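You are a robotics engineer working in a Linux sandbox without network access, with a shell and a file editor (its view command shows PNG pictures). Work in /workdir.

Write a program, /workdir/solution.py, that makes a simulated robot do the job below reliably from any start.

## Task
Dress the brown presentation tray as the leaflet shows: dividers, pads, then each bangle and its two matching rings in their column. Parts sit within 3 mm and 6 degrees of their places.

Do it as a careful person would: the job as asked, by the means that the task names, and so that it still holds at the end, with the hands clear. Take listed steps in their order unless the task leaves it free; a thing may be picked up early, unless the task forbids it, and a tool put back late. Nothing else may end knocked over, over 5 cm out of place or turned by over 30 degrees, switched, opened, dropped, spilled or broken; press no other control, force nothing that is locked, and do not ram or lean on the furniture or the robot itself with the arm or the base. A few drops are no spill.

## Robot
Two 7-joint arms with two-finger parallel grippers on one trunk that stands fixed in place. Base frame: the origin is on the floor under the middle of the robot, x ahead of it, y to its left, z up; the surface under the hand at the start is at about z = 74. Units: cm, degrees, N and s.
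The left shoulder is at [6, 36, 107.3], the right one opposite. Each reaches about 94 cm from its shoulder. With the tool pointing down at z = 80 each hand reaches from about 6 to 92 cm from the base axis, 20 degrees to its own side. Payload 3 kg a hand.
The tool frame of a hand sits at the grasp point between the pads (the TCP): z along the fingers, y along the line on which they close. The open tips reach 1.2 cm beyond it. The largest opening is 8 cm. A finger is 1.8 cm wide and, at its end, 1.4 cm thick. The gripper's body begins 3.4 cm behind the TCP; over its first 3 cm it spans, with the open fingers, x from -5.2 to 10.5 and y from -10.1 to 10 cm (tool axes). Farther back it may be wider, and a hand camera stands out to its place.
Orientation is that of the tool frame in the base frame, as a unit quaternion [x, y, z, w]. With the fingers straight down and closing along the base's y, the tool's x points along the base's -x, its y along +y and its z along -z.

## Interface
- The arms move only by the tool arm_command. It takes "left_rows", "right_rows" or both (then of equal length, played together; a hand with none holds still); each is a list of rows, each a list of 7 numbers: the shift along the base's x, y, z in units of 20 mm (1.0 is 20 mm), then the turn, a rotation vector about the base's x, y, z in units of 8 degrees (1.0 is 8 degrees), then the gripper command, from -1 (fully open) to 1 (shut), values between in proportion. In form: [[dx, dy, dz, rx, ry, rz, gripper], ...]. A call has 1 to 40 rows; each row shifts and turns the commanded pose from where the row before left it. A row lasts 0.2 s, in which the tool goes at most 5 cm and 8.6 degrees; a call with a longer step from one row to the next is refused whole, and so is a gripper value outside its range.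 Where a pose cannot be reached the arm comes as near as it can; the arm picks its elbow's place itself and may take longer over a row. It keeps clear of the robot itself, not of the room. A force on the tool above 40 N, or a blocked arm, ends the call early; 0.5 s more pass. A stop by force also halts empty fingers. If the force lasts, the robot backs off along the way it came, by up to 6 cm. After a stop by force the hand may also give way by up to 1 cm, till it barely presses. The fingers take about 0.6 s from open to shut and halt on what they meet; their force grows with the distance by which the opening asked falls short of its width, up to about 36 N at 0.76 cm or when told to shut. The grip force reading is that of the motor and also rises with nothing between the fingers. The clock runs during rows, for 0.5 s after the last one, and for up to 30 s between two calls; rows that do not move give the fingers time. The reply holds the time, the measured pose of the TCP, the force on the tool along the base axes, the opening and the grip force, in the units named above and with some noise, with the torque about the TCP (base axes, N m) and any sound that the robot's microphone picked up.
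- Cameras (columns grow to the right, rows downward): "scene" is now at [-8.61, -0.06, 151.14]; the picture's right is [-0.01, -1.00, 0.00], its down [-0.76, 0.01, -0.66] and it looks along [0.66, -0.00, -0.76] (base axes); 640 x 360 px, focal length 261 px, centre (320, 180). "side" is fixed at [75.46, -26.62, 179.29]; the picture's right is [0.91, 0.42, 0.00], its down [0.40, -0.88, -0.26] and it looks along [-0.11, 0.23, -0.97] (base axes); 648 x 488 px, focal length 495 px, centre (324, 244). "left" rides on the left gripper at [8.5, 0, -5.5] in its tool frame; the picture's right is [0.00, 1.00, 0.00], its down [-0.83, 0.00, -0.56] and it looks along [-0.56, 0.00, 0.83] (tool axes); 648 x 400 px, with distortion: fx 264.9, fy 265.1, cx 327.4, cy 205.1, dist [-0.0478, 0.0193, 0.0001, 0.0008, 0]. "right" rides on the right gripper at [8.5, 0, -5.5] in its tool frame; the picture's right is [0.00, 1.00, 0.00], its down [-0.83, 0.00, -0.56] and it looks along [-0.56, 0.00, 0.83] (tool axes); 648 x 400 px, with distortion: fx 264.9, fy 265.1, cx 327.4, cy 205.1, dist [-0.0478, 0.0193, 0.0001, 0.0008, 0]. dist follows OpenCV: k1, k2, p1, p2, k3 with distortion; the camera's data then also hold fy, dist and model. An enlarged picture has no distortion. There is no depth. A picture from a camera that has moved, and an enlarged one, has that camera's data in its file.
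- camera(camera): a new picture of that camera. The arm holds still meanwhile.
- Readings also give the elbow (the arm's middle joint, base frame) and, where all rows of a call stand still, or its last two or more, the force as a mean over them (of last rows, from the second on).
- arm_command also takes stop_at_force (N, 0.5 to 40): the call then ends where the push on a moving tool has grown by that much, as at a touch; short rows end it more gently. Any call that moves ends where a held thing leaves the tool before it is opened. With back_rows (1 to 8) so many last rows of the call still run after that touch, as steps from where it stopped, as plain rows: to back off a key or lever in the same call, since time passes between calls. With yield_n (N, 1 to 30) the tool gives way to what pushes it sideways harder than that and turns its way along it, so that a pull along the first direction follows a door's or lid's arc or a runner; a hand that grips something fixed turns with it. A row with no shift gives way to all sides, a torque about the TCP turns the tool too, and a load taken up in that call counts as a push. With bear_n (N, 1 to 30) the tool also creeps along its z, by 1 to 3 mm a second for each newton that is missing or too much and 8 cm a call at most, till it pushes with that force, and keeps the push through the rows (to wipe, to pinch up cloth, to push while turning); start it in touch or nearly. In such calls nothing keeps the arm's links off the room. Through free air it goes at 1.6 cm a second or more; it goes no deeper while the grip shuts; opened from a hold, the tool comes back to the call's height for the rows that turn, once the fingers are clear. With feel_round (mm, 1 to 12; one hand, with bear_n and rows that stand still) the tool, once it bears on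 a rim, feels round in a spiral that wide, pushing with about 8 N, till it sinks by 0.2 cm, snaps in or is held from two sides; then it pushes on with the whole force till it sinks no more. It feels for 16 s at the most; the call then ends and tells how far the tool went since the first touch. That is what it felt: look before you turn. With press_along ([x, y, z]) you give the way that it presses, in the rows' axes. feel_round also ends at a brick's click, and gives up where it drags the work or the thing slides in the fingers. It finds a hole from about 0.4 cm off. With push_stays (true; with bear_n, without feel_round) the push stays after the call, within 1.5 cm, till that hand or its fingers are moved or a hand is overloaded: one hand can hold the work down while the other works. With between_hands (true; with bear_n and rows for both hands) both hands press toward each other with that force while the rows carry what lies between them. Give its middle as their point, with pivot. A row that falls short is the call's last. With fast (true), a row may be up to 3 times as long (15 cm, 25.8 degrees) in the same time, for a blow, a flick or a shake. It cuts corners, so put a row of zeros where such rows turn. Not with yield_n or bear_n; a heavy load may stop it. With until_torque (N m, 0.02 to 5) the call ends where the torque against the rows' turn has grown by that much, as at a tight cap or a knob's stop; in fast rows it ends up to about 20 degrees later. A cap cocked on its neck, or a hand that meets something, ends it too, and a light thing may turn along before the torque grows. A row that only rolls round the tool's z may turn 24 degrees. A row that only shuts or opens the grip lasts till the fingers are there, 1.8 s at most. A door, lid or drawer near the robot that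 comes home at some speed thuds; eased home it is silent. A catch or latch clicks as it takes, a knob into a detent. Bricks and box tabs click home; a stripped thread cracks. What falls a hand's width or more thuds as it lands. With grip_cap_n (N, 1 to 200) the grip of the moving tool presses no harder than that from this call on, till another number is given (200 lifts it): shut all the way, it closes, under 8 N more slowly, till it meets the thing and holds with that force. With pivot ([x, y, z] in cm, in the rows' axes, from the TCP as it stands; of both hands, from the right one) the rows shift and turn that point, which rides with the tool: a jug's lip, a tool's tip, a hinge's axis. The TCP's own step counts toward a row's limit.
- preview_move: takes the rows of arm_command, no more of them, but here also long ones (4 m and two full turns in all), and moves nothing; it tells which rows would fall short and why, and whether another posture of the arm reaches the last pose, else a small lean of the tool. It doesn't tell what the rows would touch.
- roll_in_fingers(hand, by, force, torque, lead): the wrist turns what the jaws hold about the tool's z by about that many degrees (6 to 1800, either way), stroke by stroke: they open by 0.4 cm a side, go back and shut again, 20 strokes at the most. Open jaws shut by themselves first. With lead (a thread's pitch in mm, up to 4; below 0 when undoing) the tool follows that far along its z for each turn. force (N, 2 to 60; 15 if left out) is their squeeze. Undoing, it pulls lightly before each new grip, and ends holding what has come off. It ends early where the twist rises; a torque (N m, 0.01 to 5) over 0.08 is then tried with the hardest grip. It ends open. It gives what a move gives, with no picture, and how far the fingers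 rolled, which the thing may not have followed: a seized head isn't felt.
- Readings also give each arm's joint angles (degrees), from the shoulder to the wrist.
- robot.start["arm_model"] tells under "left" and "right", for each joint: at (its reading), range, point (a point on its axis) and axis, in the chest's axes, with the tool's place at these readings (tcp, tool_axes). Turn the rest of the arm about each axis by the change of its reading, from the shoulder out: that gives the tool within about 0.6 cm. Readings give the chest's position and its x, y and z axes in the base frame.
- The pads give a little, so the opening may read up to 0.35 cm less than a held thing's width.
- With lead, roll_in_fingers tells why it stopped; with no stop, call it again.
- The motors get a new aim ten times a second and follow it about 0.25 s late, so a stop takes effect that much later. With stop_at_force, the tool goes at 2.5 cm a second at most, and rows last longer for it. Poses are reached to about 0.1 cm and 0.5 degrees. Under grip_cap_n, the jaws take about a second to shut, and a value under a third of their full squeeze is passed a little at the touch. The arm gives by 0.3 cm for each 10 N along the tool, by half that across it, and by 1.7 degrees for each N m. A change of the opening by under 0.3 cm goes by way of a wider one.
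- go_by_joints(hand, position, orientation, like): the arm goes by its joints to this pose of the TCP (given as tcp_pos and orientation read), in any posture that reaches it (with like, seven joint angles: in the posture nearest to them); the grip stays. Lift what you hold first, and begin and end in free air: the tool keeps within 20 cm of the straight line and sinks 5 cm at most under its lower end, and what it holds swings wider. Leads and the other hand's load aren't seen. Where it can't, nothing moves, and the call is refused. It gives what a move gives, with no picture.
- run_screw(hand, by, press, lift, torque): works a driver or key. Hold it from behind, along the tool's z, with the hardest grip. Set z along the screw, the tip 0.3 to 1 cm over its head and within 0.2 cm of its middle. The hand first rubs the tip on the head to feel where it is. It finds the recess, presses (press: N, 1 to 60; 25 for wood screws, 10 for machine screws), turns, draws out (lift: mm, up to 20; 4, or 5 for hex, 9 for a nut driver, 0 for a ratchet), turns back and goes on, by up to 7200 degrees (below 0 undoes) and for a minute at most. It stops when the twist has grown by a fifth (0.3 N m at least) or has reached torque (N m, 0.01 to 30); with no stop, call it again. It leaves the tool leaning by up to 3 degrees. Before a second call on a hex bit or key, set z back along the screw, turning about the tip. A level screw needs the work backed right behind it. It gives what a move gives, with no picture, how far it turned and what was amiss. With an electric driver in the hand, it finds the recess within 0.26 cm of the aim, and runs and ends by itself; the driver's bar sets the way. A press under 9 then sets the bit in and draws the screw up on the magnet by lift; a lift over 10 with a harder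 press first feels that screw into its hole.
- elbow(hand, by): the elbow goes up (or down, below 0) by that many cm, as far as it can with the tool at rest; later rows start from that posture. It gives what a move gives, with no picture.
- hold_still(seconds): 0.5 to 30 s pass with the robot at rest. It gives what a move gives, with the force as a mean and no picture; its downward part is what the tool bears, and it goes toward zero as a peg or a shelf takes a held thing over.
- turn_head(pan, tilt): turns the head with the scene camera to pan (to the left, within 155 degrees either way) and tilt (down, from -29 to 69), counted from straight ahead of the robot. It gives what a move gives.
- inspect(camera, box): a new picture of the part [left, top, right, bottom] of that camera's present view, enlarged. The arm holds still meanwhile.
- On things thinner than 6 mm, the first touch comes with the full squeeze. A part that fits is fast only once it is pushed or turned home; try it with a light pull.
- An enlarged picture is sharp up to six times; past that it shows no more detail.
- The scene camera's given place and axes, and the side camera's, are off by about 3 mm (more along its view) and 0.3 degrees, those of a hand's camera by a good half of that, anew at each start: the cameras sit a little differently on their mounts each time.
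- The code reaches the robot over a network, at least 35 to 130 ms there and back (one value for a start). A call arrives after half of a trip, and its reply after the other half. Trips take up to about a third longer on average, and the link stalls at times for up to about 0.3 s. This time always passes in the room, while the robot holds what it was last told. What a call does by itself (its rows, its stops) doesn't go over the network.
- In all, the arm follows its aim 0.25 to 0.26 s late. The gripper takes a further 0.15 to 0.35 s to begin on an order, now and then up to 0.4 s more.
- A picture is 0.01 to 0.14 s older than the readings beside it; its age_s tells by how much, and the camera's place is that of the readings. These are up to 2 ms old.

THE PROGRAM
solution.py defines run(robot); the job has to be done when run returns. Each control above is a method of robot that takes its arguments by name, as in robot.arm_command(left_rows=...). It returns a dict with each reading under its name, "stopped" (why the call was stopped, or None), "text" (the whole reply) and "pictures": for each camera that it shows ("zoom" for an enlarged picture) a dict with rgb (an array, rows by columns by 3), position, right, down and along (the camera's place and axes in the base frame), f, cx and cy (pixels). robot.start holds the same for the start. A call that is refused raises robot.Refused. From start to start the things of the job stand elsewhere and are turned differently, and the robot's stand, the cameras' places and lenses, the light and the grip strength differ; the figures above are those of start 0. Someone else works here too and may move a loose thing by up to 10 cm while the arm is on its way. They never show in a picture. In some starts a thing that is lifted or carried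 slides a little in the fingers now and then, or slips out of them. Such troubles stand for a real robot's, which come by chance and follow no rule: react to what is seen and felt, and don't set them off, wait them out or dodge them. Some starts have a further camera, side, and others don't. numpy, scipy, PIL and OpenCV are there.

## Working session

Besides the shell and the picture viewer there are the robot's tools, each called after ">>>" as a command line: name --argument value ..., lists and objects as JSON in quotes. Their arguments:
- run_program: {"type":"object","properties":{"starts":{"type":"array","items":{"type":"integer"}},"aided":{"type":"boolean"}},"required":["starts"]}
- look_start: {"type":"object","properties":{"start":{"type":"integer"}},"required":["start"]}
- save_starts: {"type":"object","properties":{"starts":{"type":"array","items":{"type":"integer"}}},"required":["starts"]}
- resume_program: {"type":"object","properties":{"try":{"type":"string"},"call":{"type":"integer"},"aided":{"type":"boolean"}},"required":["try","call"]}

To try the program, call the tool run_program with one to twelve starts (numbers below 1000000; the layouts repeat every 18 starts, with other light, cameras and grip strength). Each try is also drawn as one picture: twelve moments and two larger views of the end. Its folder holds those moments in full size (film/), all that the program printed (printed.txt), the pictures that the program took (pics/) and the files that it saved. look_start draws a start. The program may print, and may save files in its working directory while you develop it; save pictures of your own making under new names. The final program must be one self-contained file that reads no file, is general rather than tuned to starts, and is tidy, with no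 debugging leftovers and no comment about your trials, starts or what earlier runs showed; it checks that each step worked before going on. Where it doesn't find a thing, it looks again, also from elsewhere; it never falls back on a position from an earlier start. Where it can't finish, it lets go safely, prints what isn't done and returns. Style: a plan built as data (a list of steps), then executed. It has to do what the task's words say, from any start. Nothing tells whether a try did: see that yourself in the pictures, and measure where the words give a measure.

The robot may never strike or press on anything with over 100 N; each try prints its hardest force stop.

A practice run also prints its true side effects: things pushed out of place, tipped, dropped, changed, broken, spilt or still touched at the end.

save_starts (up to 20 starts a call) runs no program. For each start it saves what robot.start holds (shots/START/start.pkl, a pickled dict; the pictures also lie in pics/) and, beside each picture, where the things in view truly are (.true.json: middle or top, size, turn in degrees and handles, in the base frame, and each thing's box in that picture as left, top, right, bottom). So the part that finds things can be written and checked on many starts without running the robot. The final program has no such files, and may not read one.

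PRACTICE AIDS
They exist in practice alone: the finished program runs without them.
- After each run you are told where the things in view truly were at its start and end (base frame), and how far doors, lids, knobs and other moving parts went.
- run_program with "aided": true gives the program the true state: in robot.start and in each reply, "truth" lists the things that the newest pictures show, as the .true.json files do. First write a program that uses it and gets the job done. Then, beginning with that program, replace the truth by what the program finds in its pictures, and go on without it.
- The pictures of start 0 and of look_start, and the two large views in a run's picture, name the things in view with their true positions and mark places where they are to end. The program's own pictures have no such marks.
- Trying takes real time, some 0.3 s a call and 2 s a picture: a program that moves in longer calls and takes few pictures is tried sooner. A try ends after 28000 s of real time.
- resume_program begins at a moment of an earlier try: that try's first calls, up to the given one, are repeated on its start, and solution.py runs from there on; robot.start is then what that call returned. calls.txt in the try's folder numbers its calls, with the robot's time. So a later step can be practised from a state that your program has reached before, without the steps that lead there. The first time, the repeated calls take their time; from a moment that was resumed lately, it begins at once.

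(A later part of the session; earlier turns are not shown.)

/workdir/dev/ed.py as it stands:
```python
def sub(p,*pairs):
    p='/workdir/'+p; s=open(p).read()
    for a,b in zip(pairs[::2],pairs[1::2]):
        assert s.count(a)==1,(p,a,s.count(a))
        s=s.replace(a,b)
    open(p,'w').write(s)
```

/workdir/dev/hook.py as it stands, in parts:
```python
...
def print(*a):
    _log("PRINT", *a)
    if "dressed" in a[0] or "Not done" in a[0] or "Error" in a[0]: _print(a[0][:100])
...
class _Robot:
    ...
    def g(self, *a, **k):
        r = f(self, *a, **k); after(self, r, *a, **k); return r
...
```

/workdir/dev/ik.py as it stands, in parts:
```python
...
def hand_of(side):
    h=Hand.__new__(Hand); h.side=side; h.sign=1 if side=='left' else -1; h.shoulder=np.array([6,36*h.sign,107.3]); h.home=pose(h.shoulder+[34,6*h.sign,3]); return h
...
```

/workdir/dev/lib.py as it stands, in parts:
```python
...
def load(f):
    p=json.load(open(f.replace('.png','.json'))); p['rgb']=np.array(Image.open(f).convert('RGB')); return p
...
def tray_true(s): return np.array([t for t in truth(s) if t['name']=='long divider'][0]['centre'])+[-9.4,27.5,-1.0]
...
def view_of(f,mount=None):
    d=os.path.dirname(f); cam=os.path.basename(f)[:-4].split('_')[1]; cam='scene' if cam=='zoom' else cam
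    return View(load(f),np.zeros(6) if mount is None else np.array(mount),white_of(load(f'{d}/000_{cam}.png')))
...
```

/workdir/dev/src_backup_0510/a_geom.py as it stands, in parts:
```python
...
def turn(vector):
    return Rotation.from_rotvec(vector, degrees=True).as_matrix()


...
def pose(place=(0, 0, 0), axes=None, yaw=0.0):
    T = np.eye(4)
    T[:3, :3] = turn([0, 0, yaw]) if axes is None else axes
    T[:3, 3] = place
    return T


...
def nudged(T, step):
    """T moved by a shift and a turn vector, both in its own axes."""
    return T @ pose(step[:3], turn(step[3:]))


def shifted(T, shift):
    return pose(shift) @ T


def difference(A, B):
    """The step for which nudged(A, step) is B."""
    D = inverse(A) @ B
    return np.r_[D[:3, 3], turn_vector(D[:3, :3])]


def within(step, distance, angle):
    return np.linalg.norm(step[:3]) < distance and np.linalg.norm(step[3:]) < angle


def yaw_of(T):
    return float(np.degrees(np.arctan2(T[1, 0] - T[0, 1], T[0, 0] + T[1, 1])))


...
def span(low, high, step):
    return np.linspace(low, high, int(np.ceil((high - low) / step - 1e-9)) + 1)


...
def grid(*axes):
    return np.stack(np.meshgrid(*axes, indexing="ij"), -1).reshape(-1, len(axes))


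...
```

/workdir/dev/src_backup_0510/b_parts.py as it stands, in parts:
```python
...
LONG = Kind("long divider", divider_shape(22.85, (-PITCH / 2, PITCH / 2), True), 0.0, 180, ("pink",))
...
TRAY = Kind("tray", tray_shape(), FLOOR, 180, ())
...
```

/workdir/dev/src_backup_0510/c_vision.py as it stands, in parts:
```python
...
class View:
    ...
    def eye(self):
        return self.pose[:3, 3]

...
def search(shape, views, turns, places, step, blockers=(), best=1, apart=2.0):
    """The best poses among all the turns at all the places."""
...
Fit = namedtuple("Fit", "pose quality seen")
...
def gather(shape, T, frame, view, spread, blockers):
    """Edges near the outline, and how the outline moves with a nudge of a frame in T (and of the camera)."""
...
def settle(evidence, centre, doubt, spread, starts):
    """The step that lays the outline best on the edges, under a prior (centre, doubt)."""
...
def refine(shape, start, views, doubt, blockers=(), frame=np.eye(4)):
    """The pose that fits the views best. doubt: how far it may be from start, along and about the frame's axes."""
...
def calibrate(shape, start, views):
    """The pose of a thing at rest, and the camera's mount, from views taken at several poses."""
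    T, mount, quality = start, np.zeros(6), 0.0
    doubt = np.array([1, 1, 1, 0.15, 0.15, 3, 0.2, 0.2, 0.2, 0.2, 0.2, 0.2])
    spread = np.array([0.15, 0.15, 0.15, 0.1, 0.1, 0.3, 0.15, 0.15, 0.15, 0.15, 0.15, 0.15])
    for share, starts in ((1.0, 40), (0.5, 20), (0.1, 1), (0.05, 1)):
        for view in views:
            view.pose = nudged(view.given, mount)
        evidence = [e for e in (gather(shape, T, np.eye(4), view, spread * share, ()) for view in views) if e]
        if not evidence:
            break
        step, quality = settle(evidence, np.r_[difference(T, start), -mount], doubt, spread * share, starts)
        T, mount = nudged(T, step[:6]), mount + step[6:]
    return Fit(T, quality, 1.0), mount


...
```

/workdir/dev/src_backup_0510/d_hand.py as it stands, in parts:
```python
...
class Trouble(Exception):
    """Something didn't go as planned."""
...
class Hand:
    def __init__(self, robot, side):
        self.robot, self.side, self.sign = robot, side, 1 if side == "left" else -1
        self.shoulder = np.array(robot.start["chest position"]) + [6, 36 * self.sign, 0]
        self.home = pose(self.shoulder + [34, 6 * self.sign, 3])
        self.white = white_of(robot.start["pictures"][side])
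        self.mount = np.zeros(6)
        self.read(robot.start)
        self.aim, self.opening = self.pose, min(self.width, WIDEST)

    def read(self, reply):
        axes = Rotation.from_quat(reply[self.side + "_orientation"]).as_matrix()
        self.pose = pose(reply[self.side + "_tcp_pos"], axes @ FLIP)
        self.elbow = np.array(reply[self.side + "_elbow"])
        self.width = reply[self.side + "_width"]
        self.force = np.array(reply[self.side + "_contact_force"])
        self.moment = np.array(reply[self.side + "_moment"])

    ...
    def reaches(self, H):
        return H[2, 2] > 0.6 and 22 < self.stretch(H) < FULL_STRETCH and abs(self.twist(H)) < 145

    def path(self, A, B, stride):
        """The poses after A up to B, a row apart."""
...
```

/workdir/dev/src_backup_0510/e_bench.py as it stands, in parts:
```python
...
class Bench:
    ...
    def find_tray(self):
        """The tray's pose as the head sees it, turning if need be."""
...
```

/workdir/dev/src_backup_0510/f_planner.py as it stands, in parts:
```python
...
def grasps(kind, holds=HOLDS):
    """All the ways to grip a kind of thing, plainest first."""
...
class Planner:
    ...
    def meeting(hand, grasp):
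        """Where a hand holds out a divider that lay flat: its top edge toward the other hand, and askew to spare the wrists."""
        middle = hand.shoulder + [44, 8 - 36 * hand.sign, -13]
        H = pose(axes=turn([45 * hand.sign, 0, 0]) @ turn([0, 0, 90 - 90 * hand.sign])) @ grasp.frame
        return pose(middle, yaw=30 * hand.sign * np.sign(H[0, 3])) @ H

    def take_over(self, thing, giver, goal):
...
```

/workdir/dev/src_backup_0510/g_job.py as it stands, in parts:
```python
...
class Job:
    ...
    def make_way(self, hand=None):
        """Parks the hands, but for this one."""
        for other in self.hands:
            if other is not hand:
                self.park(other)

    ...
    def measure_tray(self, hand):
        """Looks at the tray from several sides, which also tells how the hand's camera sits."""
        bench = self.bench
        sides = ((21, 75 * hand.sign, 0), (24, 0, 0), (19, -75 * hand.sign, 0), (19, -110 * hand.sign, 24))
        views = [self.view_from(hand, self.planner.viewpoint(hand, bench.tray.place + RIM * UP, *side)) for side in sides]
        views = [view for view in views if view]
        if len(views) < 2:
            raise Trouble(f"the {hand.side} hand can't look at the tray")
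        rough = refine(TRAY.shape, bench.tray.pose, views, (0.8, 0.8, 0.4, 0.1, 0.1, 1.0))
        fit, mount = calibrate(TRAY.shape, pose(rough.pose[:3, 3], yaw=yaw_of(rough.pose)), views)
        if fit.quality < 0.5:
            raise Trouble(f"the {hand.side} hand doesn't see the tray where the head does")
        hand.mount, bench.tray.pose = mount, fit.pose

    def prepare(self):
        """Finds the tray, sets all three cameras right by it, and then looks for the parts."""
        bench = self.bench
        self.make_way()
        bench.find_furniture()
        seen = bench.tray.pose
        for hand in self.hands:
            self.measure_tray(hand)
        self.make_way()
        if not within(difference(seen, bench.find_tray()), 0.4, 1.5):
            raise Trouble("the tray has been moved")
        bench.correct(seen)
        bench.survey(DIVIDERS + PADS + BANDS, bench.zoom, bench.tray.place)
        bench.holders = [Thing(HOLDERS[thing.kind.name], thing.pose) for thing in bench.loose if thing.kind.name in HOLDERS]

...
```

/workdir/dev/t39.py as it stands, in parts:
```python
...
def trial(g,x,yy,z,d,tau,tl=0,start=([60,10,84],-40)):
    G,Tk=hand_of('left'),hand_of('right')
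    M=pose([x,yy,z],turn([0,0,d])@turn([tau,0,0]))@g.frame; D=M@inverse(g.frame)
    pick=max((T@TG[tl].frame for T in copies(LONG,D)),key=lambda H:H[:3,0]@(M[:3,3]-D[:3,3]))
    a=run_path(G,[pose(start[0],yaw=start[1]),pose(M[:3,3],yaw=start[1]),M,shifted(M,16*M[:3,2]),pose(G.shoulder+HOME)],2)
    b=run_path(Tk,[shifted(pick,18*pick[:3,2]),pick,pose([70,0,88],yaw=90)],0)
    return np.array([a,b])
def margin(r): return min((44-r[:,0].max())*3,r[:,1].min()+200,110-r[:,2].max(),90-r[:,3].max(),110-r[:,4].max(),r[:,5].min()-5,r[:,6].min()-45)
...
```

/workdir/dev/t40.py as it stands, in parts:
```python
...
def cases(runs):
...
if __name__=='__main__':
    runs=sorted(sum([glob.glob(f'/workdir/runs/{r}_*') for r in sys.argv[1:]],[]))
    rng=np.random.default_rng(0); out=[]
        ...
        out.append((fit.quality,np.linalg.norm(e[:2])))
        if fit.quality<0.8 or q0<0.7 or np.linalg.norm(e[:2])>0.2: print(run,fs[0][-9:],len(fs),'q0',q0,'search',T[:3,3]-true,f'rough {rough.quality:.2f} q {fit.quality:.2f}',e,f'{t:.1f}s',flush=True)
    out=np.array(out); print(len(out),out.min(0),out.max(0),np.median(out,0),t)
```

```bash
cd /workdir/dev && cat > t41.py <<'E'
from t40 import *
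def measure(start,views,step):
    near=start[:3,3]+grid(span(-2.4,2.4,0.2),span(-2.4,2.4,0.2),[0])
    turns=[turn([0,0,yaw_of(start)+a]) for a in (-1.5,0,1.5)]
    res=[]
    for T in search(TRAY.shape,views,turns,near,step,best=4,apart=0.5):
        res.append((T,*calibrate(TRAY.shape,T,views)))
        if res[-1][1].quality>0.75: break
    return res
runs=sorted(sum([glob.glob(f'/workdir/runs/{r}_*') for r in sys.argv[2:]],[]))
rng=np.random.default_rng(1); out=[]
for run,head,fs,q0 in cases(runs):
    s=int(run.split('start')[1]); true=tray_true(s)
    views=[view_of(f) for f in fs]
    t=time.time(); res=measure(shifted(head,np.r_[rng.uniform(-.7,.7,2),0]),views,float(sys.argv[1])); t=time.time()-t
    T,fit,mount=max(res,key=lambda r:r[1].quality)
    e=fit.pose[:3,3]-true
    out.append((fit.quality,np.linalg.norm(e[:2]),np.linalg.norm((res[0][0][:3,3]-true)[:2]),len(res)))
    if len(res)>1 or q0<0.7 or np.linalg.norm(e[:2])>0.2: print(run,fs[0][-9:],len(fs),'q0',q0,'search',res[0][0][:3,3]-true,[round(r[1].quality,2) for r in res],e,f'{t:.1f}s',flush=True)
out=np.array(out); print(len(out),out.min(0),out.max(0),np.median(out,0),t)
E
(python t41.py 0.45 023 018 020 021 022 019 015 016 > o1.txt &  python t41.py 0.7 023 018 020 021 022 019 015 016 > o2.txt; wait); cat o1.txt o2.txt
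```

```text
018_start112 _left.png 4 q0 0.92 search [-0.35 -0.52 -0.01] [0.51, 0.46, 0.51, 0.46] [-0.13 -0.14  0.72] 1.9s
023_start149 _left.png 4 q0 0.53 search [0.26 0.36 0.02] [0.52, 0.82] [-0.03 -0.08  0.02] 1.7s
023_start150 _left.png 4 q0 0.43 search [ 0.   -0.01  0.02] [0.85] [-0.08 -0.01  0.03] 1.2s
118 [0.51 0.02 0.01 1.  ] [0.9  0.19 0.63 4.  ] [0.86 0.08 0.12 1.  ] 1.4036171436309814
018_start112 _left.png 4 q0 0.92 search [-0.35 -0.52 -0.01] [0.51, 0.46, 0.91] [ 0.01 -0.1   0.09] 2.4s
023_start149 _left.png 4 q0 0.53 search [0.26 0.36 0.02] [0.52, 0.82] [-0.03 -0.08  0.02] 1.4s
023_start150 _left.png 4 q0 0.43 search [ 0.   -0.01  0.02] [0.85] [-0.08 -0.01  0.03] 1.2s
118 [0.79 0.02 0.01 1.  ] [0.91 0.14 0.63 3.  ] [0.86 0.08 0.12 1.  ] 0.9862971305847168
```

```bash
cd /workdir/dev && cat > t41.py <<'E'
from t40 import *
def calibrate2(shape, start, views, stages):
    T, mount, quality = start, np.zeros(6), 0.0
    doubt = np.array([1, 1, 1, 0.15, 0.15, 3, 0.2, 0.2, 0.2, 0.2, 0.2, 0.2])
    spread = np.array([0.15, 0.15, 0.15, 0.1, 0.1, 0.3, 0.15, 0.15, 0.15, 0.15, 0.15, 0.15])
    for share, starts in stages:
        for view in views:
            view.pose = nudged(view.given, mount)
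        evidence = [e for e in (gather(shape, T, np.eye(4), view, spread * share, ()) for view in views) if e]
        if not evidence:
            break
        step, quality = settle(evidence, np.r_[difference(T, start), -mount], doubt, spread * share, starts)
        T, mount = nudged(T, step[:6]), mount + step[6:]
    return Fit(T, quality, 1.0), mount
ST={'a':((1.0, 40), (0.5, 20), (0.1, 1), (0.05, 1)),'b':((1.8,200),(1.0, 40), (0.5, 20), (0.1, 1), (0.05, 1))}[sys.argv[1]]
def measure(start,views,step):
    near=start[:3,3]+grid(span(-2.4,2.4,0.2),span(-2.4,2.4,0.2),[0])
    turns=[turn([0,0,yaw_of(start)+a]) for a in (-1.5,0,1.5)]
    res=[]
    for T in search(TRAY.shape,views,turns,near,step,best=8,apart=0.45):
        res.append((T,*calibrate2(TRAY.shape,T,views,ST)))
        if res[-1][1].quality>0.75: break
    return res
runs=sorted(sum([glob.glob(f'/workdir/runs/{r}_*') for r in sys.argv[2:]],[]))
rng=np.random.default_rng(1); out=[]
for run,head,fs,q0 in cases(runs):
    s=int(run.split('start')[1]); true=tray_true(s)
    views=[view_of(f) for f in fs]
    dm=rng.normal(size=6)*0.12
    for v in views: v.pose=v.given=nudged(v.given,dm)
    t=time.time(); res=measure(shifted(head,np.r_[rng.uniform(-.7,.7,2),0]),views,0.7); t=time.time()-t
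    T,fit,mount=max(res,key=lambda r:r[1].quality)
    e=fit.pose[:3,3]-true
    out.append((fit.quality,np.linalg.norm(e[:2]),np.linalg.norm((res[0][0][:3,3]-true)[:2]),len(res)))
    if len(res)>1 or np.linalg.norm(e[:2])>0.2: print(run,fs[0][-9:],len(fs),'q0',q0,'search',res[0][0][:3,3]-true,[round(r[1].quality,2) for r in res],e,f'{t:.1f}s',flush=True)
out=np.array(out); print(len(out),out.min(0),out.max(0),np.median(out,0),t)
E
(python t41.py a 023 018 020 021 022 019 015 016 > o1.txt &  python t41.py b 023 018 020 021 022 019 015 016 > o2.txt; wait); cat o1.txt o2.txt
```

```text
018_start112 _left.png 4 q0 0.92 search [-0.34 -0.45 -0.01] [0.51, 0.46, 0.91] [ 0.01 -0.1   0.09] 3.5s
118 [0.79 0.02 0.01 1.  ] [0.91 0.14 0.56 3.  ] [0.86 0.08 0.15 1.  ] 2.2896625995635986
118 [0.79 0.02 0.01 1.  ] [0.91 0.14 0.56 1.  ] [0.86 0.08 0.15 1.  ] 2.3293237686157227
```

```bash
cd /workdir && cat > dev/e1.py <<'E'
import sys; sys.path.insert(0,'dev')
from ed import sub
sub('src/c_vision.py','for share, starts in ((1.0, 40), (0.5, 20), (0.1, 1), (0.05, 1)):','for share, starts in ((1.8, 200), (1.0, 40), (0.5, 20), (0.1, 1), (0.05, 1)):')
sub('src/g_job.py','''        """Looks at the tray from several sides, which also tells how the hand's camera sits."""''','''        """Looks at the tray from several sides, which also tells how the hand's camera sits. Gives the tray's pose."""''',
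'''        rough = refine(TRAY.shape, bench.tray.pose, views, (0.8, 0.8, 0.4, 0.1, 0.1, 1.0))
        fit, mount = calibrate(TRAY.shape, pose(rough.pose[:3, 3], yaw=yaw_of(rough.pose)), views)
        if fit.quality < 0.5:
            raise Trouble(f"the {hand.side} hand doesn't see the tray where the head does")
        hand.mount, bench.tray.pose = mount, fit.pose
''','''        near = bench.tray.place + grid(span(-2.4, 2.4, 0.2), span(-2.4, 2.4, 0.2), [0])
        turns = [turn([0, 0, yaw_of(bench.tray.pose) + angle]) for angle in (-1.5, 0, 1.5)]
        best = Fit(None, 0.55, 0.0)
        for rough in search(TRAY.shape, views, turns, near, 0.7, best=6, apart=0.45):
            fit, mount = calibrate(TRAY.shape, rough, views)
            if fit.quality > best.quality:
                best, hand.mount = fit, mount
            if best.quality > 0.75:
                break
        if best.pose is None:
            raise Trouble(f"the {hand.side} hand doesn't see the tray where the head does")
        return best.pose
''','''        for hand in self.hands:
            self.measure_tray(hand)
        self.make_way()
        if not within(difference(seen, bench.find_tray()), 0.4, 1.5):
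            raise Trouble("the tray has been moved")
''','''        by_left, by_right = (self.measure_tray(hand) for hand in self.hands)
        self.make_way()
        if not within(difference(by_left, by_right), 0.45, 1.5) or not within(difference(seen, bench.find_tray()), 0.4, 1.5):
            raise Trouble("the cameras don't agree on where the tray is")
        bench.tray.pose = nudged(by_left, difference(by_left, by_right) / 2)
''')
sub('src/d_hand.py','[34, 6 * self.sign, 3]','[45, 6 * self.sign, 2]')
E
python dev/e1.py; cat dev/t39.py; cat dev/ik.py | head -60
```

```text
from t35 import *
import sys
q0=np.array([0,-38,0,149,0,70,10.])
AR={s:Arm(s) for s in('left','right')}; HOME=[45,6,2]
TG=[a for a in grasps(LONG) if not a.hold.flat and np.allclose(a.frame,a.taking)]
def run_path(hand,W,mark):
    arm=AR[hand.side]; H0=pose(hand.shoulder+np.array(HOME)*[1,hand.sign,1]); q=q0
    for _ in range(3): q=arm.step(q,H0)
    W=[H0]+W; Q=[]
    for k,(a,b) in enumerate(zip(W,W[1:])):
        for p in hand.path(a,b,5):
            q=arm.step(q,p); T,_,pt=arm.fk(q); Q.append(np.r_[q,pt[3][1]*hand.sign,np.linalg.norm(T[:3,3]-p[:3,3]),abs(q[5]) if k>=mark and tilt_of(p)>12 else 99])
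    Q=np.array(Q); return [Q[:,7].max(),Q[:,6].min(),Q[:,6].max(),np.abs(Q[:,[0,2]]).max(),np.abs(Q[:,4]).max(),Q[:,9].min(),Q[:,3].min()]
def trial(g,x,yy,z,d,tau,tl=0,start=([60,10,84],-40)):
    G,Tk=hand_of('left'),hand_of('right')
    M=pose([x,yy,z],turn([0,0,d])@turn([tau,0,0]))@g.frame; D=M@inverse(g.frame)
    pick=max((T@TG[tl].frame for T in copies(LONG,D)),key=lambda H:H[:3,0]@(M[:3,3]-D[:3,3]))
    a=run_path(G,[pose(start[0],yaw=start[1]),pose(M[:3,3],yaw=start[1]),M,shifted(M,16*M[:3,2]),pose(G.shoulder+HOME)],2)
    b=run_path(Tk,[shifted(pick,18*pick[:3,2]),pick,pose([70,0,88],yaw=90)],0)
    return np.array([a,b])
def margin(r): return min((44-r[:,0].max())*3,r[:,1].min()+200,110-r[:,2].max(),90-r[:,3].max(),110-r[:,4].max(),r[:,5].min()-5,r[:,6].min()-45)
if __name__=='__main__':
  gs=[g for g in grasps(LONG) if g.hold.flat and not g.hold.aside and g.cost<2.01]
  g=gs[int(sys.argv[1])]; near=(pose(axes=turn([45,0,0]))@g.frame)[0,3]<0; R=[]
  for x,yy,z,d,tau in itertools.product((46,56),(-6,0,6),(94,102),(50,70,90,110),(25,45,65)):
    d=-d if near else d; r=trial(g,x,yy,z,d,tau); R.append((margin(r),(x,yy,z,d,tau),r.ravel()))
  print('near' if near else 'far')
  for r in sorted(R,key=lambda r:-r[0])[:10]: print(round(r[0]),*r[1:])
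from lib import *
S=pickle.load(open('/workdir/shots/0/start.pkl','rb'))
class Arm:
    def __init__(s,side):
        m=S['arm_model'][side]; s.at=np.array(m['at']); s.rng=np.array(m['range']); s.P=np.array(m['point'])+[0,0,107.3]; s.A=unit(np.array(m['axis']))
        s.T=pose(np.array(m['tcp'])+[0,0,107.3],np.array(m['tool_axes']).T@FLIP)
    def fk(s,q):
        M=np.eye(4); ax=[]; pt=[]
        for k in range(7):
            ax.append(M[:3,:3]@s.A[k]); pt.append(apply(M,s.P[k]))
            R=cv2.Rodrigues(s.A[k]*np.radians(q[k]-s.at[k]))[0]; M=M@pose(s.P[k]-R@s.P[k],R)
        return M@s.T,np.array(ax),np.array(pt)
    def step(s,q,H,pull=0,rest=None):
        for _ in range(3):
            T,ax,pt=s.fk(q); J=np.vstack([np.cross(ax,T[:3,3]-pt).T/100,ax.T])
            e=np.r_[(H[:3,3]-T[:3,3])/100,np.radians(turn_vector(H[:3,:3]@T[:3,:3].T))]
            free=np.ones(7)
            for _ in range(2):
                d=np.linalg.pinv(J*free,1e-3)@e; n=q+np.degrees(d); free*=(n>s.rng[:,0])&(n<s.rng[:,1])
            q=np.clip(n,*s.rng.T)
        return q
    def follow(s,q,poses):
        E=[]
        for H in poses: q=s.step(q,H); E.append(s.fk(q)[2][3])
        return q,np.array(E)
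def hand_of(side):
    h=Hand.__new__(Hand); h.side=side; h.sign=1 if side=='left' else -1; h.shoulder=np.array([6,36*h.sign,107.3]); h.home=pose(h.shoulder+[34,6*h.sign,3]); return h
if __name__=='__main__':
    np.set_printoptions(precision=0,suppress=True)
    for run,a,b in (('023_start148',272,281),('022_start8',419,445)):
        J=[j for j in pickle.load(open(f'/workdir/runs/{run}/joints.pkl','rb')) if a<=j[0]<=b]
        for k,side in ((2,'left'),(3,'right')):
            A=Arm(side); h=hand_of(side)
            for p,n in zip(J,J[1:]):
                q0,q1=np.array(p[k]),np.array(n[k])
                if np.abs(q0-q1).max()>8:
                    q,E=A.follow(q0,h.path(A.fk(q0)[0],A.fk(q1)[0],1.5)); print(n[0],n[1],side,q1,q,A.fk(q1)[2][3],E[-1],A.fk(q1)[0][:3,3])
```

```bash
cd /workdir/dev && cat > t42.py <<'E'
from t39 import *
np.set_printoptions(precision=0,suppress=True)
gs=[g for g in grasps(LONG) if g.hold.flat and not g.hold.aside]
isnear=lambda g:(pose(axes=turn([45,0,0]))@g.frame)[0,3]<0
want=sys.argv[1]=='near'
gs=[g for g in gs if isnear(g)==want]
rng=np.random.default_rng(0)
cases=[(gs[min(int(rng.exponential(5)),len(gs)-1)],(([rng.uniform(45,70),rng.uniform(-5,35),84]),rng.uniform(-150,60))) for _ in range(14)]
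C={'near':[(50,8,94,0,45),(56,6,102,-50,25),(52,6,100,-60,25),(46,6,98,-70,25),(52,6,100,-60,35),(52,0,100,-50,30),(52,10,100,-60,30)],
   'far':[(50,8,94,0,45),(46,0,102,50,65),(46,-6,102,50,65),(52,-6,100,60,65),(52,0,100,50,60),(52,-6,100,60,55),(52,-10,100,60,60),(52,-6,100,40,65)]}[sys.argv[1]]
for c in C:
    R=np.array([trial(g,*c,0,st) for g,st in cases]); m=np.array([margin(r) for r in R])
    print(c,'margins',np.sort(m),'\n   giver',R[:,0].min(0),R[:,0].max(0),'\n   taker',R[:,1].min(0),R[:,1].max(0),flush=True)
E
(python t42.py near > o1.txt &  python t42.py far > o2.txt; wait); cat o1.txt o2.txt; python - <<'E'
import pickle
S=pickle.load(open('/workdir/shots/0/start.pkl','rb')); print(S['arm_model']['left']['range'])
E
```

```text
(50, 8, 94, 0, 45) margins [-5. -5. -5. -5. -5. -5. -5. -5. -5. -5. -5. -5. -5. -5.] 
   giver [  37. -139.  -10.   21.   28.    7.   93.] [ 46. -28.  93.  58. 110.  38. 134.] 
   taker [  39. -205.  -12.   59.   80.   36.   77.] [  39. -205.  -12.   59.   80.   36.   77.]
(56, 6, 102, -50, 25) margins [-22.  13.  13.  13.  15.  18.  18.  18.  18.  18.  18.  18.  18.  18.] 
   giver [  37. -139.   -7.   16.   29.   58.   23.] [ 39. -45.  81.  27.  55.  68. 106.] 
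   taker [ 38. -91. -11.  36.   5.  25.  79.] [ 38. -91. -11.  36.   5.  25.  79.]
(52, 6, 100, -60, 25) margins [-74.   9.   9.   9.  17.  17.  17.  17.  17.  17.  17.  17.  17.  17.] 
   giver [  37. -139.   -6.   16.   25.   58.    8.] [ 39. -53.  81. 164. 115.  68. 103.] 
   taker [ 38. -72. -10.  36.  16.  23.  79.] [ 38. -72. -10.  36.  16.  23.  79.]
(46, 6, 98, -70, 25) margins [-18.  14.  14.  14.  14.  14.  14.  14.  14.  14.  14.  14.  14.  14.] 
   giver [  37. -139.   -6.   18.   22.   57.   27.] [ 44. -60.  81.  44.  41.  66. 105.] 
   taker [ 39. -55. -10.  35.  30.  24.  79.] [ 39. -55. -10.  35.  30.  24.  79.]
(52, 6, 100, -60, 35) margins [-74.   5.   5.   5.   5.   5.   5.   5.   5.   5.   5.   5.   5.   5.] 
   giver [  37. -139.   -7.   16.   20.   56.   11.] [ 38. -49.  81. 164. 107.  67. 110.] 
   taker [ 40. -67. -11.  35.  41.  10.  79.] [ 40. -67. -11.  35.  41.  10.  79.]
(52, 0, 100, -50, 30) margins [6. 6. 6. 6. 6. 6. 6. 6. 6. 6. 6. 6. 6. 6.] 
   giver [  37. -139.   -7.   19.   29.   52.   54.] [ 38. -38.  89.  30.  58.  62. 120.] 
   taker [ 42. -96. -11.  42.  10.  11.  79.] [ 42. -96. -11.  42.  10.  11.  79.]
(52, 10, 100, -60, 30) margins [-20.  14.  14.  14.  14.  14.  14.  14.  14.  14.  14.  14.  14.  14.] 
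   giver [  37. -139.  -12.   14.   21.   57.   25.] [ 48. -54.  76.  81.  43.  67. 105.] 
   taker [ 39. -65. -10.  35.  29.  19.  79.] [ 39. -65. -10.  35.  29.  19.  79.]
(50, 8, 94, 0, 45) margins [-71. -62. -62. -19. -18. -12.  -8.  -8.  -3.  -0.   3.   6.   9.  10.] 
   giver [  37. -208.  -12.   32.   27.   14.   93.] [  62. -173.   85.  161.   69.   50.  113.] 
   taker [ 37. -63.  -4.  34.  75.  31.  79.] [ 37. -63.  -4.  34.  75.  31.  79.]
(46, 0, 102, 50, 65) margins [-74. -74.  -4.   7.  10.  15.  15.  15.  17.  17.  21.  21.  21.  21.] 
   giver [  37. -209.  -12.   20.   10.    0.   83.] [ 55. -92.  88. 164. 164.  46. 122.] 
   taker [ 37. -63. -10.  32.  52.  64.  78.] [ 37. -63. -10.  32.  52.  64.  78.]
(46, -6, 102, 50, 65) margins [-74. -74.  -4.   3.  14.  16.  17.  17.  18.  18.  18.  20.  21.  21.] 
   giver [  37. -209.  -12.   23.   12.    1.   40.] [ 68. -86. 119. 164. 164.  47. 115.] 
   taker [ 37. -62. -10.  32.  49.  63.  79.] [ 37. -62. -10.  32.  49.  63.  79.]
(52, -6, 100, 60, 65) margins [-74. -18. -18. -18. -18. -18. -18. -18. -18. -18. -18. -18. -18. -18.] 
   giver [  37. -209.  -11.   22.    8.    0.   93.] [ 60. -73.  91. 164. 164.  49. 109.] 
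   taker [ 37. -89. -10.  78.  90.  81.  27.] [ 37. -89. -10.  78.  90.  81.  27.]
(52, 0, 100, 50, 60) margins [-74. -74.  -5.   6.   6.   6.   7.   9.   9.  13.  13.  13.  13.  13.] 
   giver [  37. -209.  -12.   21.   12.    0.    6.] [  51. -100.   86.  164.  164.   39.  112.] 
   taker [ 37. -62. -10.  32.  47.  62.  58.] [ 37. -62. -10.  32.  47.  62.  58.]
(52, -6, 100, 60, 55) margins [-74. -74. -74. -74. -74. -74. -74. -74. -74. -74. -74. -74. -74. -74.] 
   giver [  37. -209.  -11.   24.   15.    0.   93.] [ 48. -64. 119. 164. 164.  36. 110.] 
   taker [ 37. -62. -10. 164. 164.  80.  11.] [ 37. -62. -10. 164. 164.  80.  11.]
(52, -10, 100, 60, 60) margins [-74. -74. -74. -74. -74. -74. -74. -74. -74. -74. -74. -74. -74. -74.] 
   giver [  37. -209.  -11.   26.   15.    0.   93.] [ 68. -41. 119. 164. 164.  45. 104.] 
   taker [ 45. -58. -10. 164. 164.  80.  15.] [ 45. -58. -10. 164. 164.  80.  15.]
(52, -6, 100, 40, 65) margins [-74. -74.  -1.  10.  16.  16.  16.  18.  19.  19.  20.  21.  21.  21.] 
   giver [  37. -179.  -12.   25.   11.    0.   93.] [  48. -107.   92.  164.   71.   50.  101.] 
   taker [ 37. -63. -10.  34.  53.  60.  78.] [ 37. -63. -10.  34.  53.  60.  78.]
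[[-164.0, 164.0], [-99.0, 99.0], [-164.0, 164.0], [6.0, 174.0], [-164.0, 164.0], [-33.0, 179.0], [-209.0, 119.0]]
```

```bash
cd /workdir/dev && python - <<'E'
import re
s=open('t39.py').read()
s=s.replace("[pose(start[0],yaw=start[1]),pose(M[:3,3],yaw=start[1]),M,","[pose(start[0],yaw=start[1]),pose([*start[0][:2],93],yaw=start[1]),M,")
open('t39.py','w').write(s)
s=open('t42.py').read()
s=s.replace("for _ in range(14)]","for _ in range(60)]\ncases=[(g,(p,y*1.4)) for g,(p,y) in cases if hand_of('left').reaches(pose(p,yaw=y*1.4))][:24]")
s=re.sub(r"C=\{.*?\}\[","C={'near':[(56,6,102,-50,25),(52,6,102,-50,25),(50,6,100,-55,25),(50,0,100,-50,25),(52,3,98,-50,28)],'far':[(46,0,102,50,65),(46,-6,102,50,65),(52,-6,100,40,65),(50,0,100,40,65),(50,0,102,45,65),(50,-3,98,40,65)]}[",s,flags=re.S)
open('t42.py','w').write(s)
E
(python t42.py near > o1.txt &  python t42.py far > o2.txt; wait); cat o1.txt o2.txt
```

```text
(56, 6, 102, -50, 25) margins [-36. -34.   3.   3.   6.   9.  13.  13.  13.  14.  14.  14.  14.  15.  16.  17.  17.  18.  18.  18.  18.  18.  18.  18.] 
   giver [  37. -160.   -8.    8.   29.   46.    9.] [ 43. -46. 102. 117.  87.  66. 106.] 
   taker [ 38. -91. -11.  36.   5.  25.  79.] [ 38. -91. -11.  36.   5.  25.  79.]
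(52, 6, 102, -50, 25) margins [ 7.  8. 12. 15. 15. 15. 15. 15. 15. 15. 15. 15. 15. 15. 15. 15. 15. 15. 15. 15. 15. 15. 15. 15.] 
   giver [  37. -160.   -9.    8.   30.   45.   61.] [ 42. -47. 102.  28.  55.  65. 115.] 
   taker [ 39. -87. -11.  39.   4.  24.  79.] [ 39. -87. -11.  39.   4.  24.  79.]
(50, 6, 100, -55, 25) margins [ 7.  8. 12. 14. 14. 14. 14. 14. 14. 14. 14. 14. 14. 14. 14. 14. 14. 14. 14. 14. 14. 14. 14. 14.] 
   giver [  37. -160.   -9.    8.   28.   46.   62.] [ 42. -51. 102.  28.  52.  65. 114.] 
   taker [ 39. -78. -11.  38.  12.  21.  79.] [ 39. -78. -11.  38.  12.  21.  79.]
(50, 0, 100, -50, 25) margins [8. 9. 9. 9. 9. 9. 9. 9. 9. 9. 9. 9. 9. 9. 9. 9. 9. 9. 9. 9. 9. 9. 9. 9.] 
   giver [  37. -160.   -9.    9.   33.   44.   70.] [ 40. -44. 102.  32.  61.  64. 121.] 
   taker [ 41. -91. -11.  40.   7.  18.  79.] [ 41. -91. -11.  40.   7.  18.  79.]
(52, 3, 98, -50, 28) margins [7. 7. 7. 7. 7. 7. 7. 7. 7. 7. 7. 7. 7. 7. 7. 7. 7. 7. 7. 7. 7. 7. 7. 7.] 
   giver [  37. -160.   -9.    9.   30.   45.   67.] [ 41. -45. 102.  31.  57.  64. 120.] 
   taker [ 40. -90. -11.  40.   7.  12.  79.] [ 40. -90. -11.  40.   7.  12.  79.]
(46, 0, 102, 50, 65) margins [-74. -74.  -5.  -2.   4.   8.   8.  15.  15.  15.  16.  16.  17.  17.  17.  17.  17.  21.  21.  21.  21.  21.  21.  21.] 
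   giver [  36. -209.  -12.   18.    9.    0.   92.] [ 55. -80. 119. 164. 164.  46. 134.] 
   taker [ 37. -63. -10.  32.  52.  64.  78.] [ 37. -63. -10.  32.  52.  64.  78.]
(46, -6, 102, 50, 65) margins [-74. -74.  -4.  -3.   3.   8.   9.  17.  17.  17.  17.  17.  18.  18.  18.  18.  20.  21.  21.  21.  21.  21.  21.  21.] 
   giver [  36. -209.  -12.   18.   10.    1.   83.] [ 63. -72. 119. 164. 164.  46. 134.] 
   taker [ 37. -62. -10.  32.  49.  63.  79.] [ 37. -62. -10.  32.  49.  63.  79.]
(52, -6, 100, 40, 65) margins [-74. -74. -52.  -5.  -0.  12.  16.  16.  17.  17.  17.  19.  19.  19.  20.  20.  20.  21.  21.  21.  21.  21.  21.  21.] 
   giver [  37. -209.  -12.   19.   10.    0.   92.] [ 48. -90. 102. 164. 113.  50. 122.] 
   taker [ 37. -63. -10.  34.  53.  60.  78.] [ 37. -63. -10.  34.  53.  60.  78.]
(50, 0, 100, 40, 65) margins [-74. -74.  -4.   4.   8.  11.  12.  13.  13.  13.  17.  17.  18.  18.  18.  19.  19.  21.  21.  21.  21.  21.  21.  21.] 
   giver [  36. -209.  -12.   17.   10.    1.   92.] [ 50. -99. 102. 164. 164.  48. 132.] 
   taker [ 37. -63. -10.  34.  57.  60.  79.] [ 37. -63. -10.  34.  57.  60.  79.]
(50, 0, 102, 45, 65) margins [-67.  -5.  -4.   3.   8.  13.  14.  15.  16.  16.  16.  16.  20.  20.  20.  20.  20.  21.  21.  21.  21.  21.  21.  21.] 
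   giver [  36. -205.  -12.   16.    9.    1.   92.] [ 40. -91. 102. 157. 116.  49. 132.] 
   taker [ 37. -63. -10.  33.  54.  63.  74.] [ 37. -63. -10.  33.  54.  63.  74.]
(50, -3, 98, 40, 65) margins [-74. -74. -73. -59.  -2.  11.  11.  11.  12.  12.  12.  15.  15.  15.  16.  16.  19.  21.  21.  21.  21.  21.  21.  21.] 
   giver [  37. -208.  -12.   18.   11.    0.   92.] [ 51. -92. 102. 164. 121.  46. 129.] 
   taker [ 37. -63. -10.  34.  55.  60.  79.] [ 37. -63. -10.  34.  55.  60.  79.]
```

```bash
cd /workdir/dev && python - <<'E'
import re
s=open('t39.py').read()
s=s.replace("pose([*start[0][:2],93],yaw=start[1]),M,shifted(M,16*M[:3,2]),pose(G.shoulder+HOME)],2)","pose([*start[0][:2],93],yaw=start[1]),pose(M[:3,3],yaw=yaw_of(M)),M,shifted(M,16*M[:3,2]),pose(G.shoulder+HOME)],3)")
open('t39.py','w').write(s)
s=open('t42.py').read()
s=re.sub(r"C=\{.*?\}\[","C={'near':[(52,6,102,-50,25),(50,6,100,-55,25)],'far':[(50,0,100,40,65),(50,0,102,45,65),(50,3,102,45,62),(50,3,102,50,60)]}[",s,flags=re.S)
s+='''    for (g,st),r,k in zip(cases,R,m):
        if k<5: print('      ',round(k),round(g.cost,1),g.frame[:3,2]*100,np.array(st[0]),round(st[1]),r[0])
'''
open('t42.py','w').write(s)
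E
(python t42.py near > o1.txt &  python t42.py far > o2.txt; wait); cat o1.txt o2.txt
```

```text
(52, 6, 102, -50, 25) margins [ 8. 15. 15. 15. 15. 15. 15. 15. 15. 15. 15. 15. 15. 15. 15. 15. 15. 15. 15. 15. 15. 15. 15. 15.] 
   giver [  37. -160.   -5.   17.   30.   58.   60.] [ 39. -48. 102.  28.  56.  67. 115.] 
   taker [ 39. -87. -11.  39.   4.  24.  79.] [ 39. -87. -11.  39.   4.  24.  79.]
(50, 6, 100, -55, 25) margins [ 8. 14. 14. 14. 14. 14. 14. 14. 14. 14. 14. 14. 14. 14. 14. 14. 14. 14. 14. 14. 14. 14. 14. 14.] 
   giver [  37. -160.   -5.   17.   28.   56.   61.] [ 39. -52. 102.  28.  52.  65. 114.] 
   taker [ 39. -78. -11.  38.  12.  21.  79.] [ 39. -78. -11.  38.  12.  21.  79.]
(50, 0, 100, 40, 65) margins [-74. -74.  -2.   5.   8.  12.  12.  13.  13.  13.  17.  18.  18.  18.  19.  19.  20.  21.  21.  21.  21.  21.  21.  21.] 
   giver [  36. -209.  -12.   17.   10.    2.   92.] [  37. -102.  102.  164.  164.   48.  112.] 
   taker [ 37. -63. -10.  34.  57.  60.  79.] [ 37. -63. -10.  34.  57.  60.  79.]
       -74 10.2 [  0.  87. -50.] [59.  7. 84.] -86 [  37. -199.  -10.  164.  164.    2.  112.]
       5 7.8 [  0.  97. -26.] [67. 32. 84.] -105 [  37. -165.  -12.   46.   62.   10.  112.]
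       -74 10.2 [  0.  87. -50.] [46.  8. 84.] -166 [  37. -209.  -11.  164.  164.   10.  112.]
       -2 8.6 [-14.  96. -26.] [50. -1. 84.] -39 [  37. -158.    8.   73.   64.    3.  112.]
(50, 0, 102, 45, 65) margins [-71. -44.  -3.   3.   8.  14.  15.  16.  16.  16.  16.  20.  20.  20.  20.  20.  20.  21.  21.  21.  21.  21.  21.  21.] 
   giver [  36. -203.  -12.   17.    9.    2.   92.] [ 37. -99. 102. 161. 154.  49. 113.] 
   taker [ 37. -63. -10.  33.  54.  63.  74.] [ 37. -63. -10.  33.  54.  63.  74.]
       -44 10.2 [  0.  87. -50.] [59.  7. 84.] -86 [  37. -203.  -10.   55.  154.    6.  113.]
       3 7.8 [  0.  97. -26.] [67. 32. 84.] -105 [  37. -154.  -12.   39.   56.    8.  112.]
       -71 10.2 [  0.  87. -50.] [46.  8. 84.] -166 [  37. -196.  -11.  161.  147.    7.  113.]
       -3 8.6 [-14.  96. -26.] [50. -1. 84.] -39 [  37. -133.    8.   49.   40.    2.  112.]
(50, 3, 102, 45, 62) margins [-74. -74.  -4.   5.   8.   9.   9.  10.  10.  10.  16.  16.  16.  17.  17.  17.  17.  21.  21.  21.  21.  21.  21.  21.] 
   giver [  36. -204.  -12.   17.    7.    1.   92.] [  46. -102.  102.  164.  104.   46.  116.] 
   taker [ 37. -63.  -9.  33.  53.  63.  74.] [ 37. -63.  -9.  33.  53.  63.  74.]
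       -74 10.2 [  0.  87. -50.] [59.  7. 84.] -86 [  46. -204.   -1.  164.  104.    8.  115.]
       5 7.8 [  0.  97. -26.] [67. 32. 84.] -105 [  37. -172.  -12.   41.   73.   10.  112.]
       -74 10.2 [  0.  87. -50.] [46.  8. 84.] -166 [  46. -204.   -1.  164.  104.    8.  116.]
       -4 8.6 [-14.  96. -26.] [50. -1. 84.] -39 [  37. -168.    8.   47.   71.    1.  116.]
(50, 3, 102, 50, 60) margins [-74. -54.  -4.  -0.   7.   7.   7.   8.   8.   8.  11.  12.  12.  12.  12.  12.  13.  18.  18.  18.  18.  18.  18.  18.] 
   giver [  36. -189.  -12.   17.    8.    1.    6.] [ 40. -97. 102. 164. 164.  42. 118.] 
   taker [ 37. -62.  -9.  32.  48.  62.  63.] [ 37. -62.  -9.  32.  48.  62.  63.]
       -54 10.2 [  0.  87. -50.] [59.  7. 84.] -86 [  37. -189.  -10.  105.  164.    5.  115.]
       0 7.8 [  0.  97. -26.] [67. 32. 84.] -105 [  37. -178.  -12.   41.   84.    5.  112.]
       -74 10.2 [  0.  87. -50.] [46.  8. 84.] -166 [  37. -189.  -11.  164.  164.    5.    6.]
       -4 8.6 [-14.  96. -26.] [50. -1. 84.] -39 [  37. -188.    8.   71.  100.    1.  118.]
```

```bash
cd /workdir/dev && python - <<'E'
import re
s=open('t39.py').read()
s=s.replace("pose([*start[0][:2],93],yaw=start[1]),pose(M[:3,3],yaw=yaw_of(M)),M,","pose([*start[0][:2],85],yaw=start[1]),pose(M[:3,3],yaw=start[1]),M,")
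open('t39.py','w').write(s)
s=open('t42.py').read()
s=re.sub(r"C=\{.*?\}\[","C={'near':[(50,6,100,-55,25)],'far':[(50,0,100,42,65)]}[",s,flags=re.S)
s=s.replace("[:24]","[:48]").replace("range(60)","range(100)")
open('t42.py','w').write(s)
E
(python t42.py near > o1.txt &  python t42.py far > o2.txt; wait); cat o1.txt o2.txt
```

```text
(50, 6, 100, -55, 25) margins [ 3.  6.  7.  8.  8. 11. 13. 14. 14. 14. 14. 14. 14. 14. 14. 14. 14. 14. 14. 14. 14. 14. 14. 14. 14. 14. 14. 14. 14. 14. 14. 14. 14. 14. 14. 14. 14. 14. 14.
 14. 14. 14. 14. 14. 14. 14. 14. 14.] 
   giver [  37. -187.   -8.   14.   28.   55.   48.] [ 42. -52. 104.  38.  59.  67. 114.] 
   taker [ 39. -78. -11.  38.  12.  21.  79.] [ 39. -78. -11.  38.  12.  21.  79.]
       3 9.4 [ 28.  93. -25.] [61. 33. 84.] -101 [  39. -100.   -2.   20.   42.   63.   48.]
(50, 0, 100, 42, 65) margins [-74. -74.  -5.   0.   4.   5.   5.   8.   8.  12.  12.  12.  12.  13.  13.  13.  13.  13.  13.  13.  13.  15.  15.  15.  15.  16.  16.  18.  18.  18.  18.
  18.  18.  18.  20.  20.  21.  21.  21.  21.  21.  21.  21.  21.  21.  21.  21.  21.] 
   giver [  36. -208.  -12.   20.    4.    0.   78.] [ 40. -94. 110. 164. 113.  99. 113.] 
   taker [ 37. -63. -10.  34.  55.  61.  79.] [ 37. -63. -10.  34.  55.  61.  79.]
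       -74 10.2 [  0.  87. -50.] [59.  7. 84.] -86 [  38. -208.  -10.  164.  107.    7.  113.]
       0 8.6 [14. 96. 26.] [55. 35. 84.] 78 [  37. -119.  110.   33.   13.   47.  105.]
       4 7.8 [  0.  97. -26.] [67. 32. 84.] -105 [  37. -164.  -12.   42.   63.    9.  112.]
       -74 10.2 [  0.  87. -50.] [46.  8. 84.] -166 [  37. -206.  -11.  164.  113.    8.  113.]
       -5 8.6 [-14.  96. -26.] [50. -1. 84.] -39 [  37. -152.    8.   69.   60.    0.  113.]
       5 2.0 [  0. 100.   0.] [63. 32. 84.] 75 [  37. -127.  105.   32.   22.   23.  112.]
       5 7.8 [  0.  97. -26.] [47. 29. 84.] -190 [  38. -183.  -12.   35.   65.   10.  112.]
```

```bash
cd /workdir && cat > dev/e1.py <<'E'
import sys; sys.path.insert(0,'dev')
from ed import sub
sub('src/f_planner.py','''        middle = hand.shoulder + [44, 8 - 36 * hand.sign, -13]
        H = pose(axes=turn([45 * hand.sign, 0, 0]) @ turn([0, 0, 90 - 90 * hand.sign])) @ grasp.frame
        return pose(middle, yaw=30 * hand.sign * np.sign(H[0, 3])) @ H
''','''        H = pose(yaw=90 - 90 * hand.sign) @ grasp.frame
        inward, yaw, roll = hand.sign * np.array((30, -55, 25) if H[0, 3] < 0 else (36, 42, 65))
        return pose(hand.shoulder + [44, -inward, -7], turn([0, 0, yaw]) @ turn([roll, 0, 0])) @ H
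''')
E
python dev/e1.py; cat dev/build.sh; dev/build.sh dev 'DEV["drop"]=lambda name,tries,v: 1.0 if "divider" in name and tries==0 and (("long" in name)==(v<0.5) or "right" in name) else 0
DEV["rows"]=(3,10)
DEV["stop"]=lambda name,v,t: "pad" in name or t>900
DEV["troubles"]=9'
```

```text
#!/bin/bash
# build.sh [dev ["extra python"]]
cd /workdir
cat src/[a-y]_*.py > solution.py
if [ "$1" = dev ]; then python - "$2" <<'PY'
import sys
open('/workdir/solution.py','a').write(open('/workdir/dev/hook.py').read().replace('#EXTRA',sys.argv[1]))
PY
fi
python -m py_compile solution.py && wc -l solution.py
2028 solution.py
```

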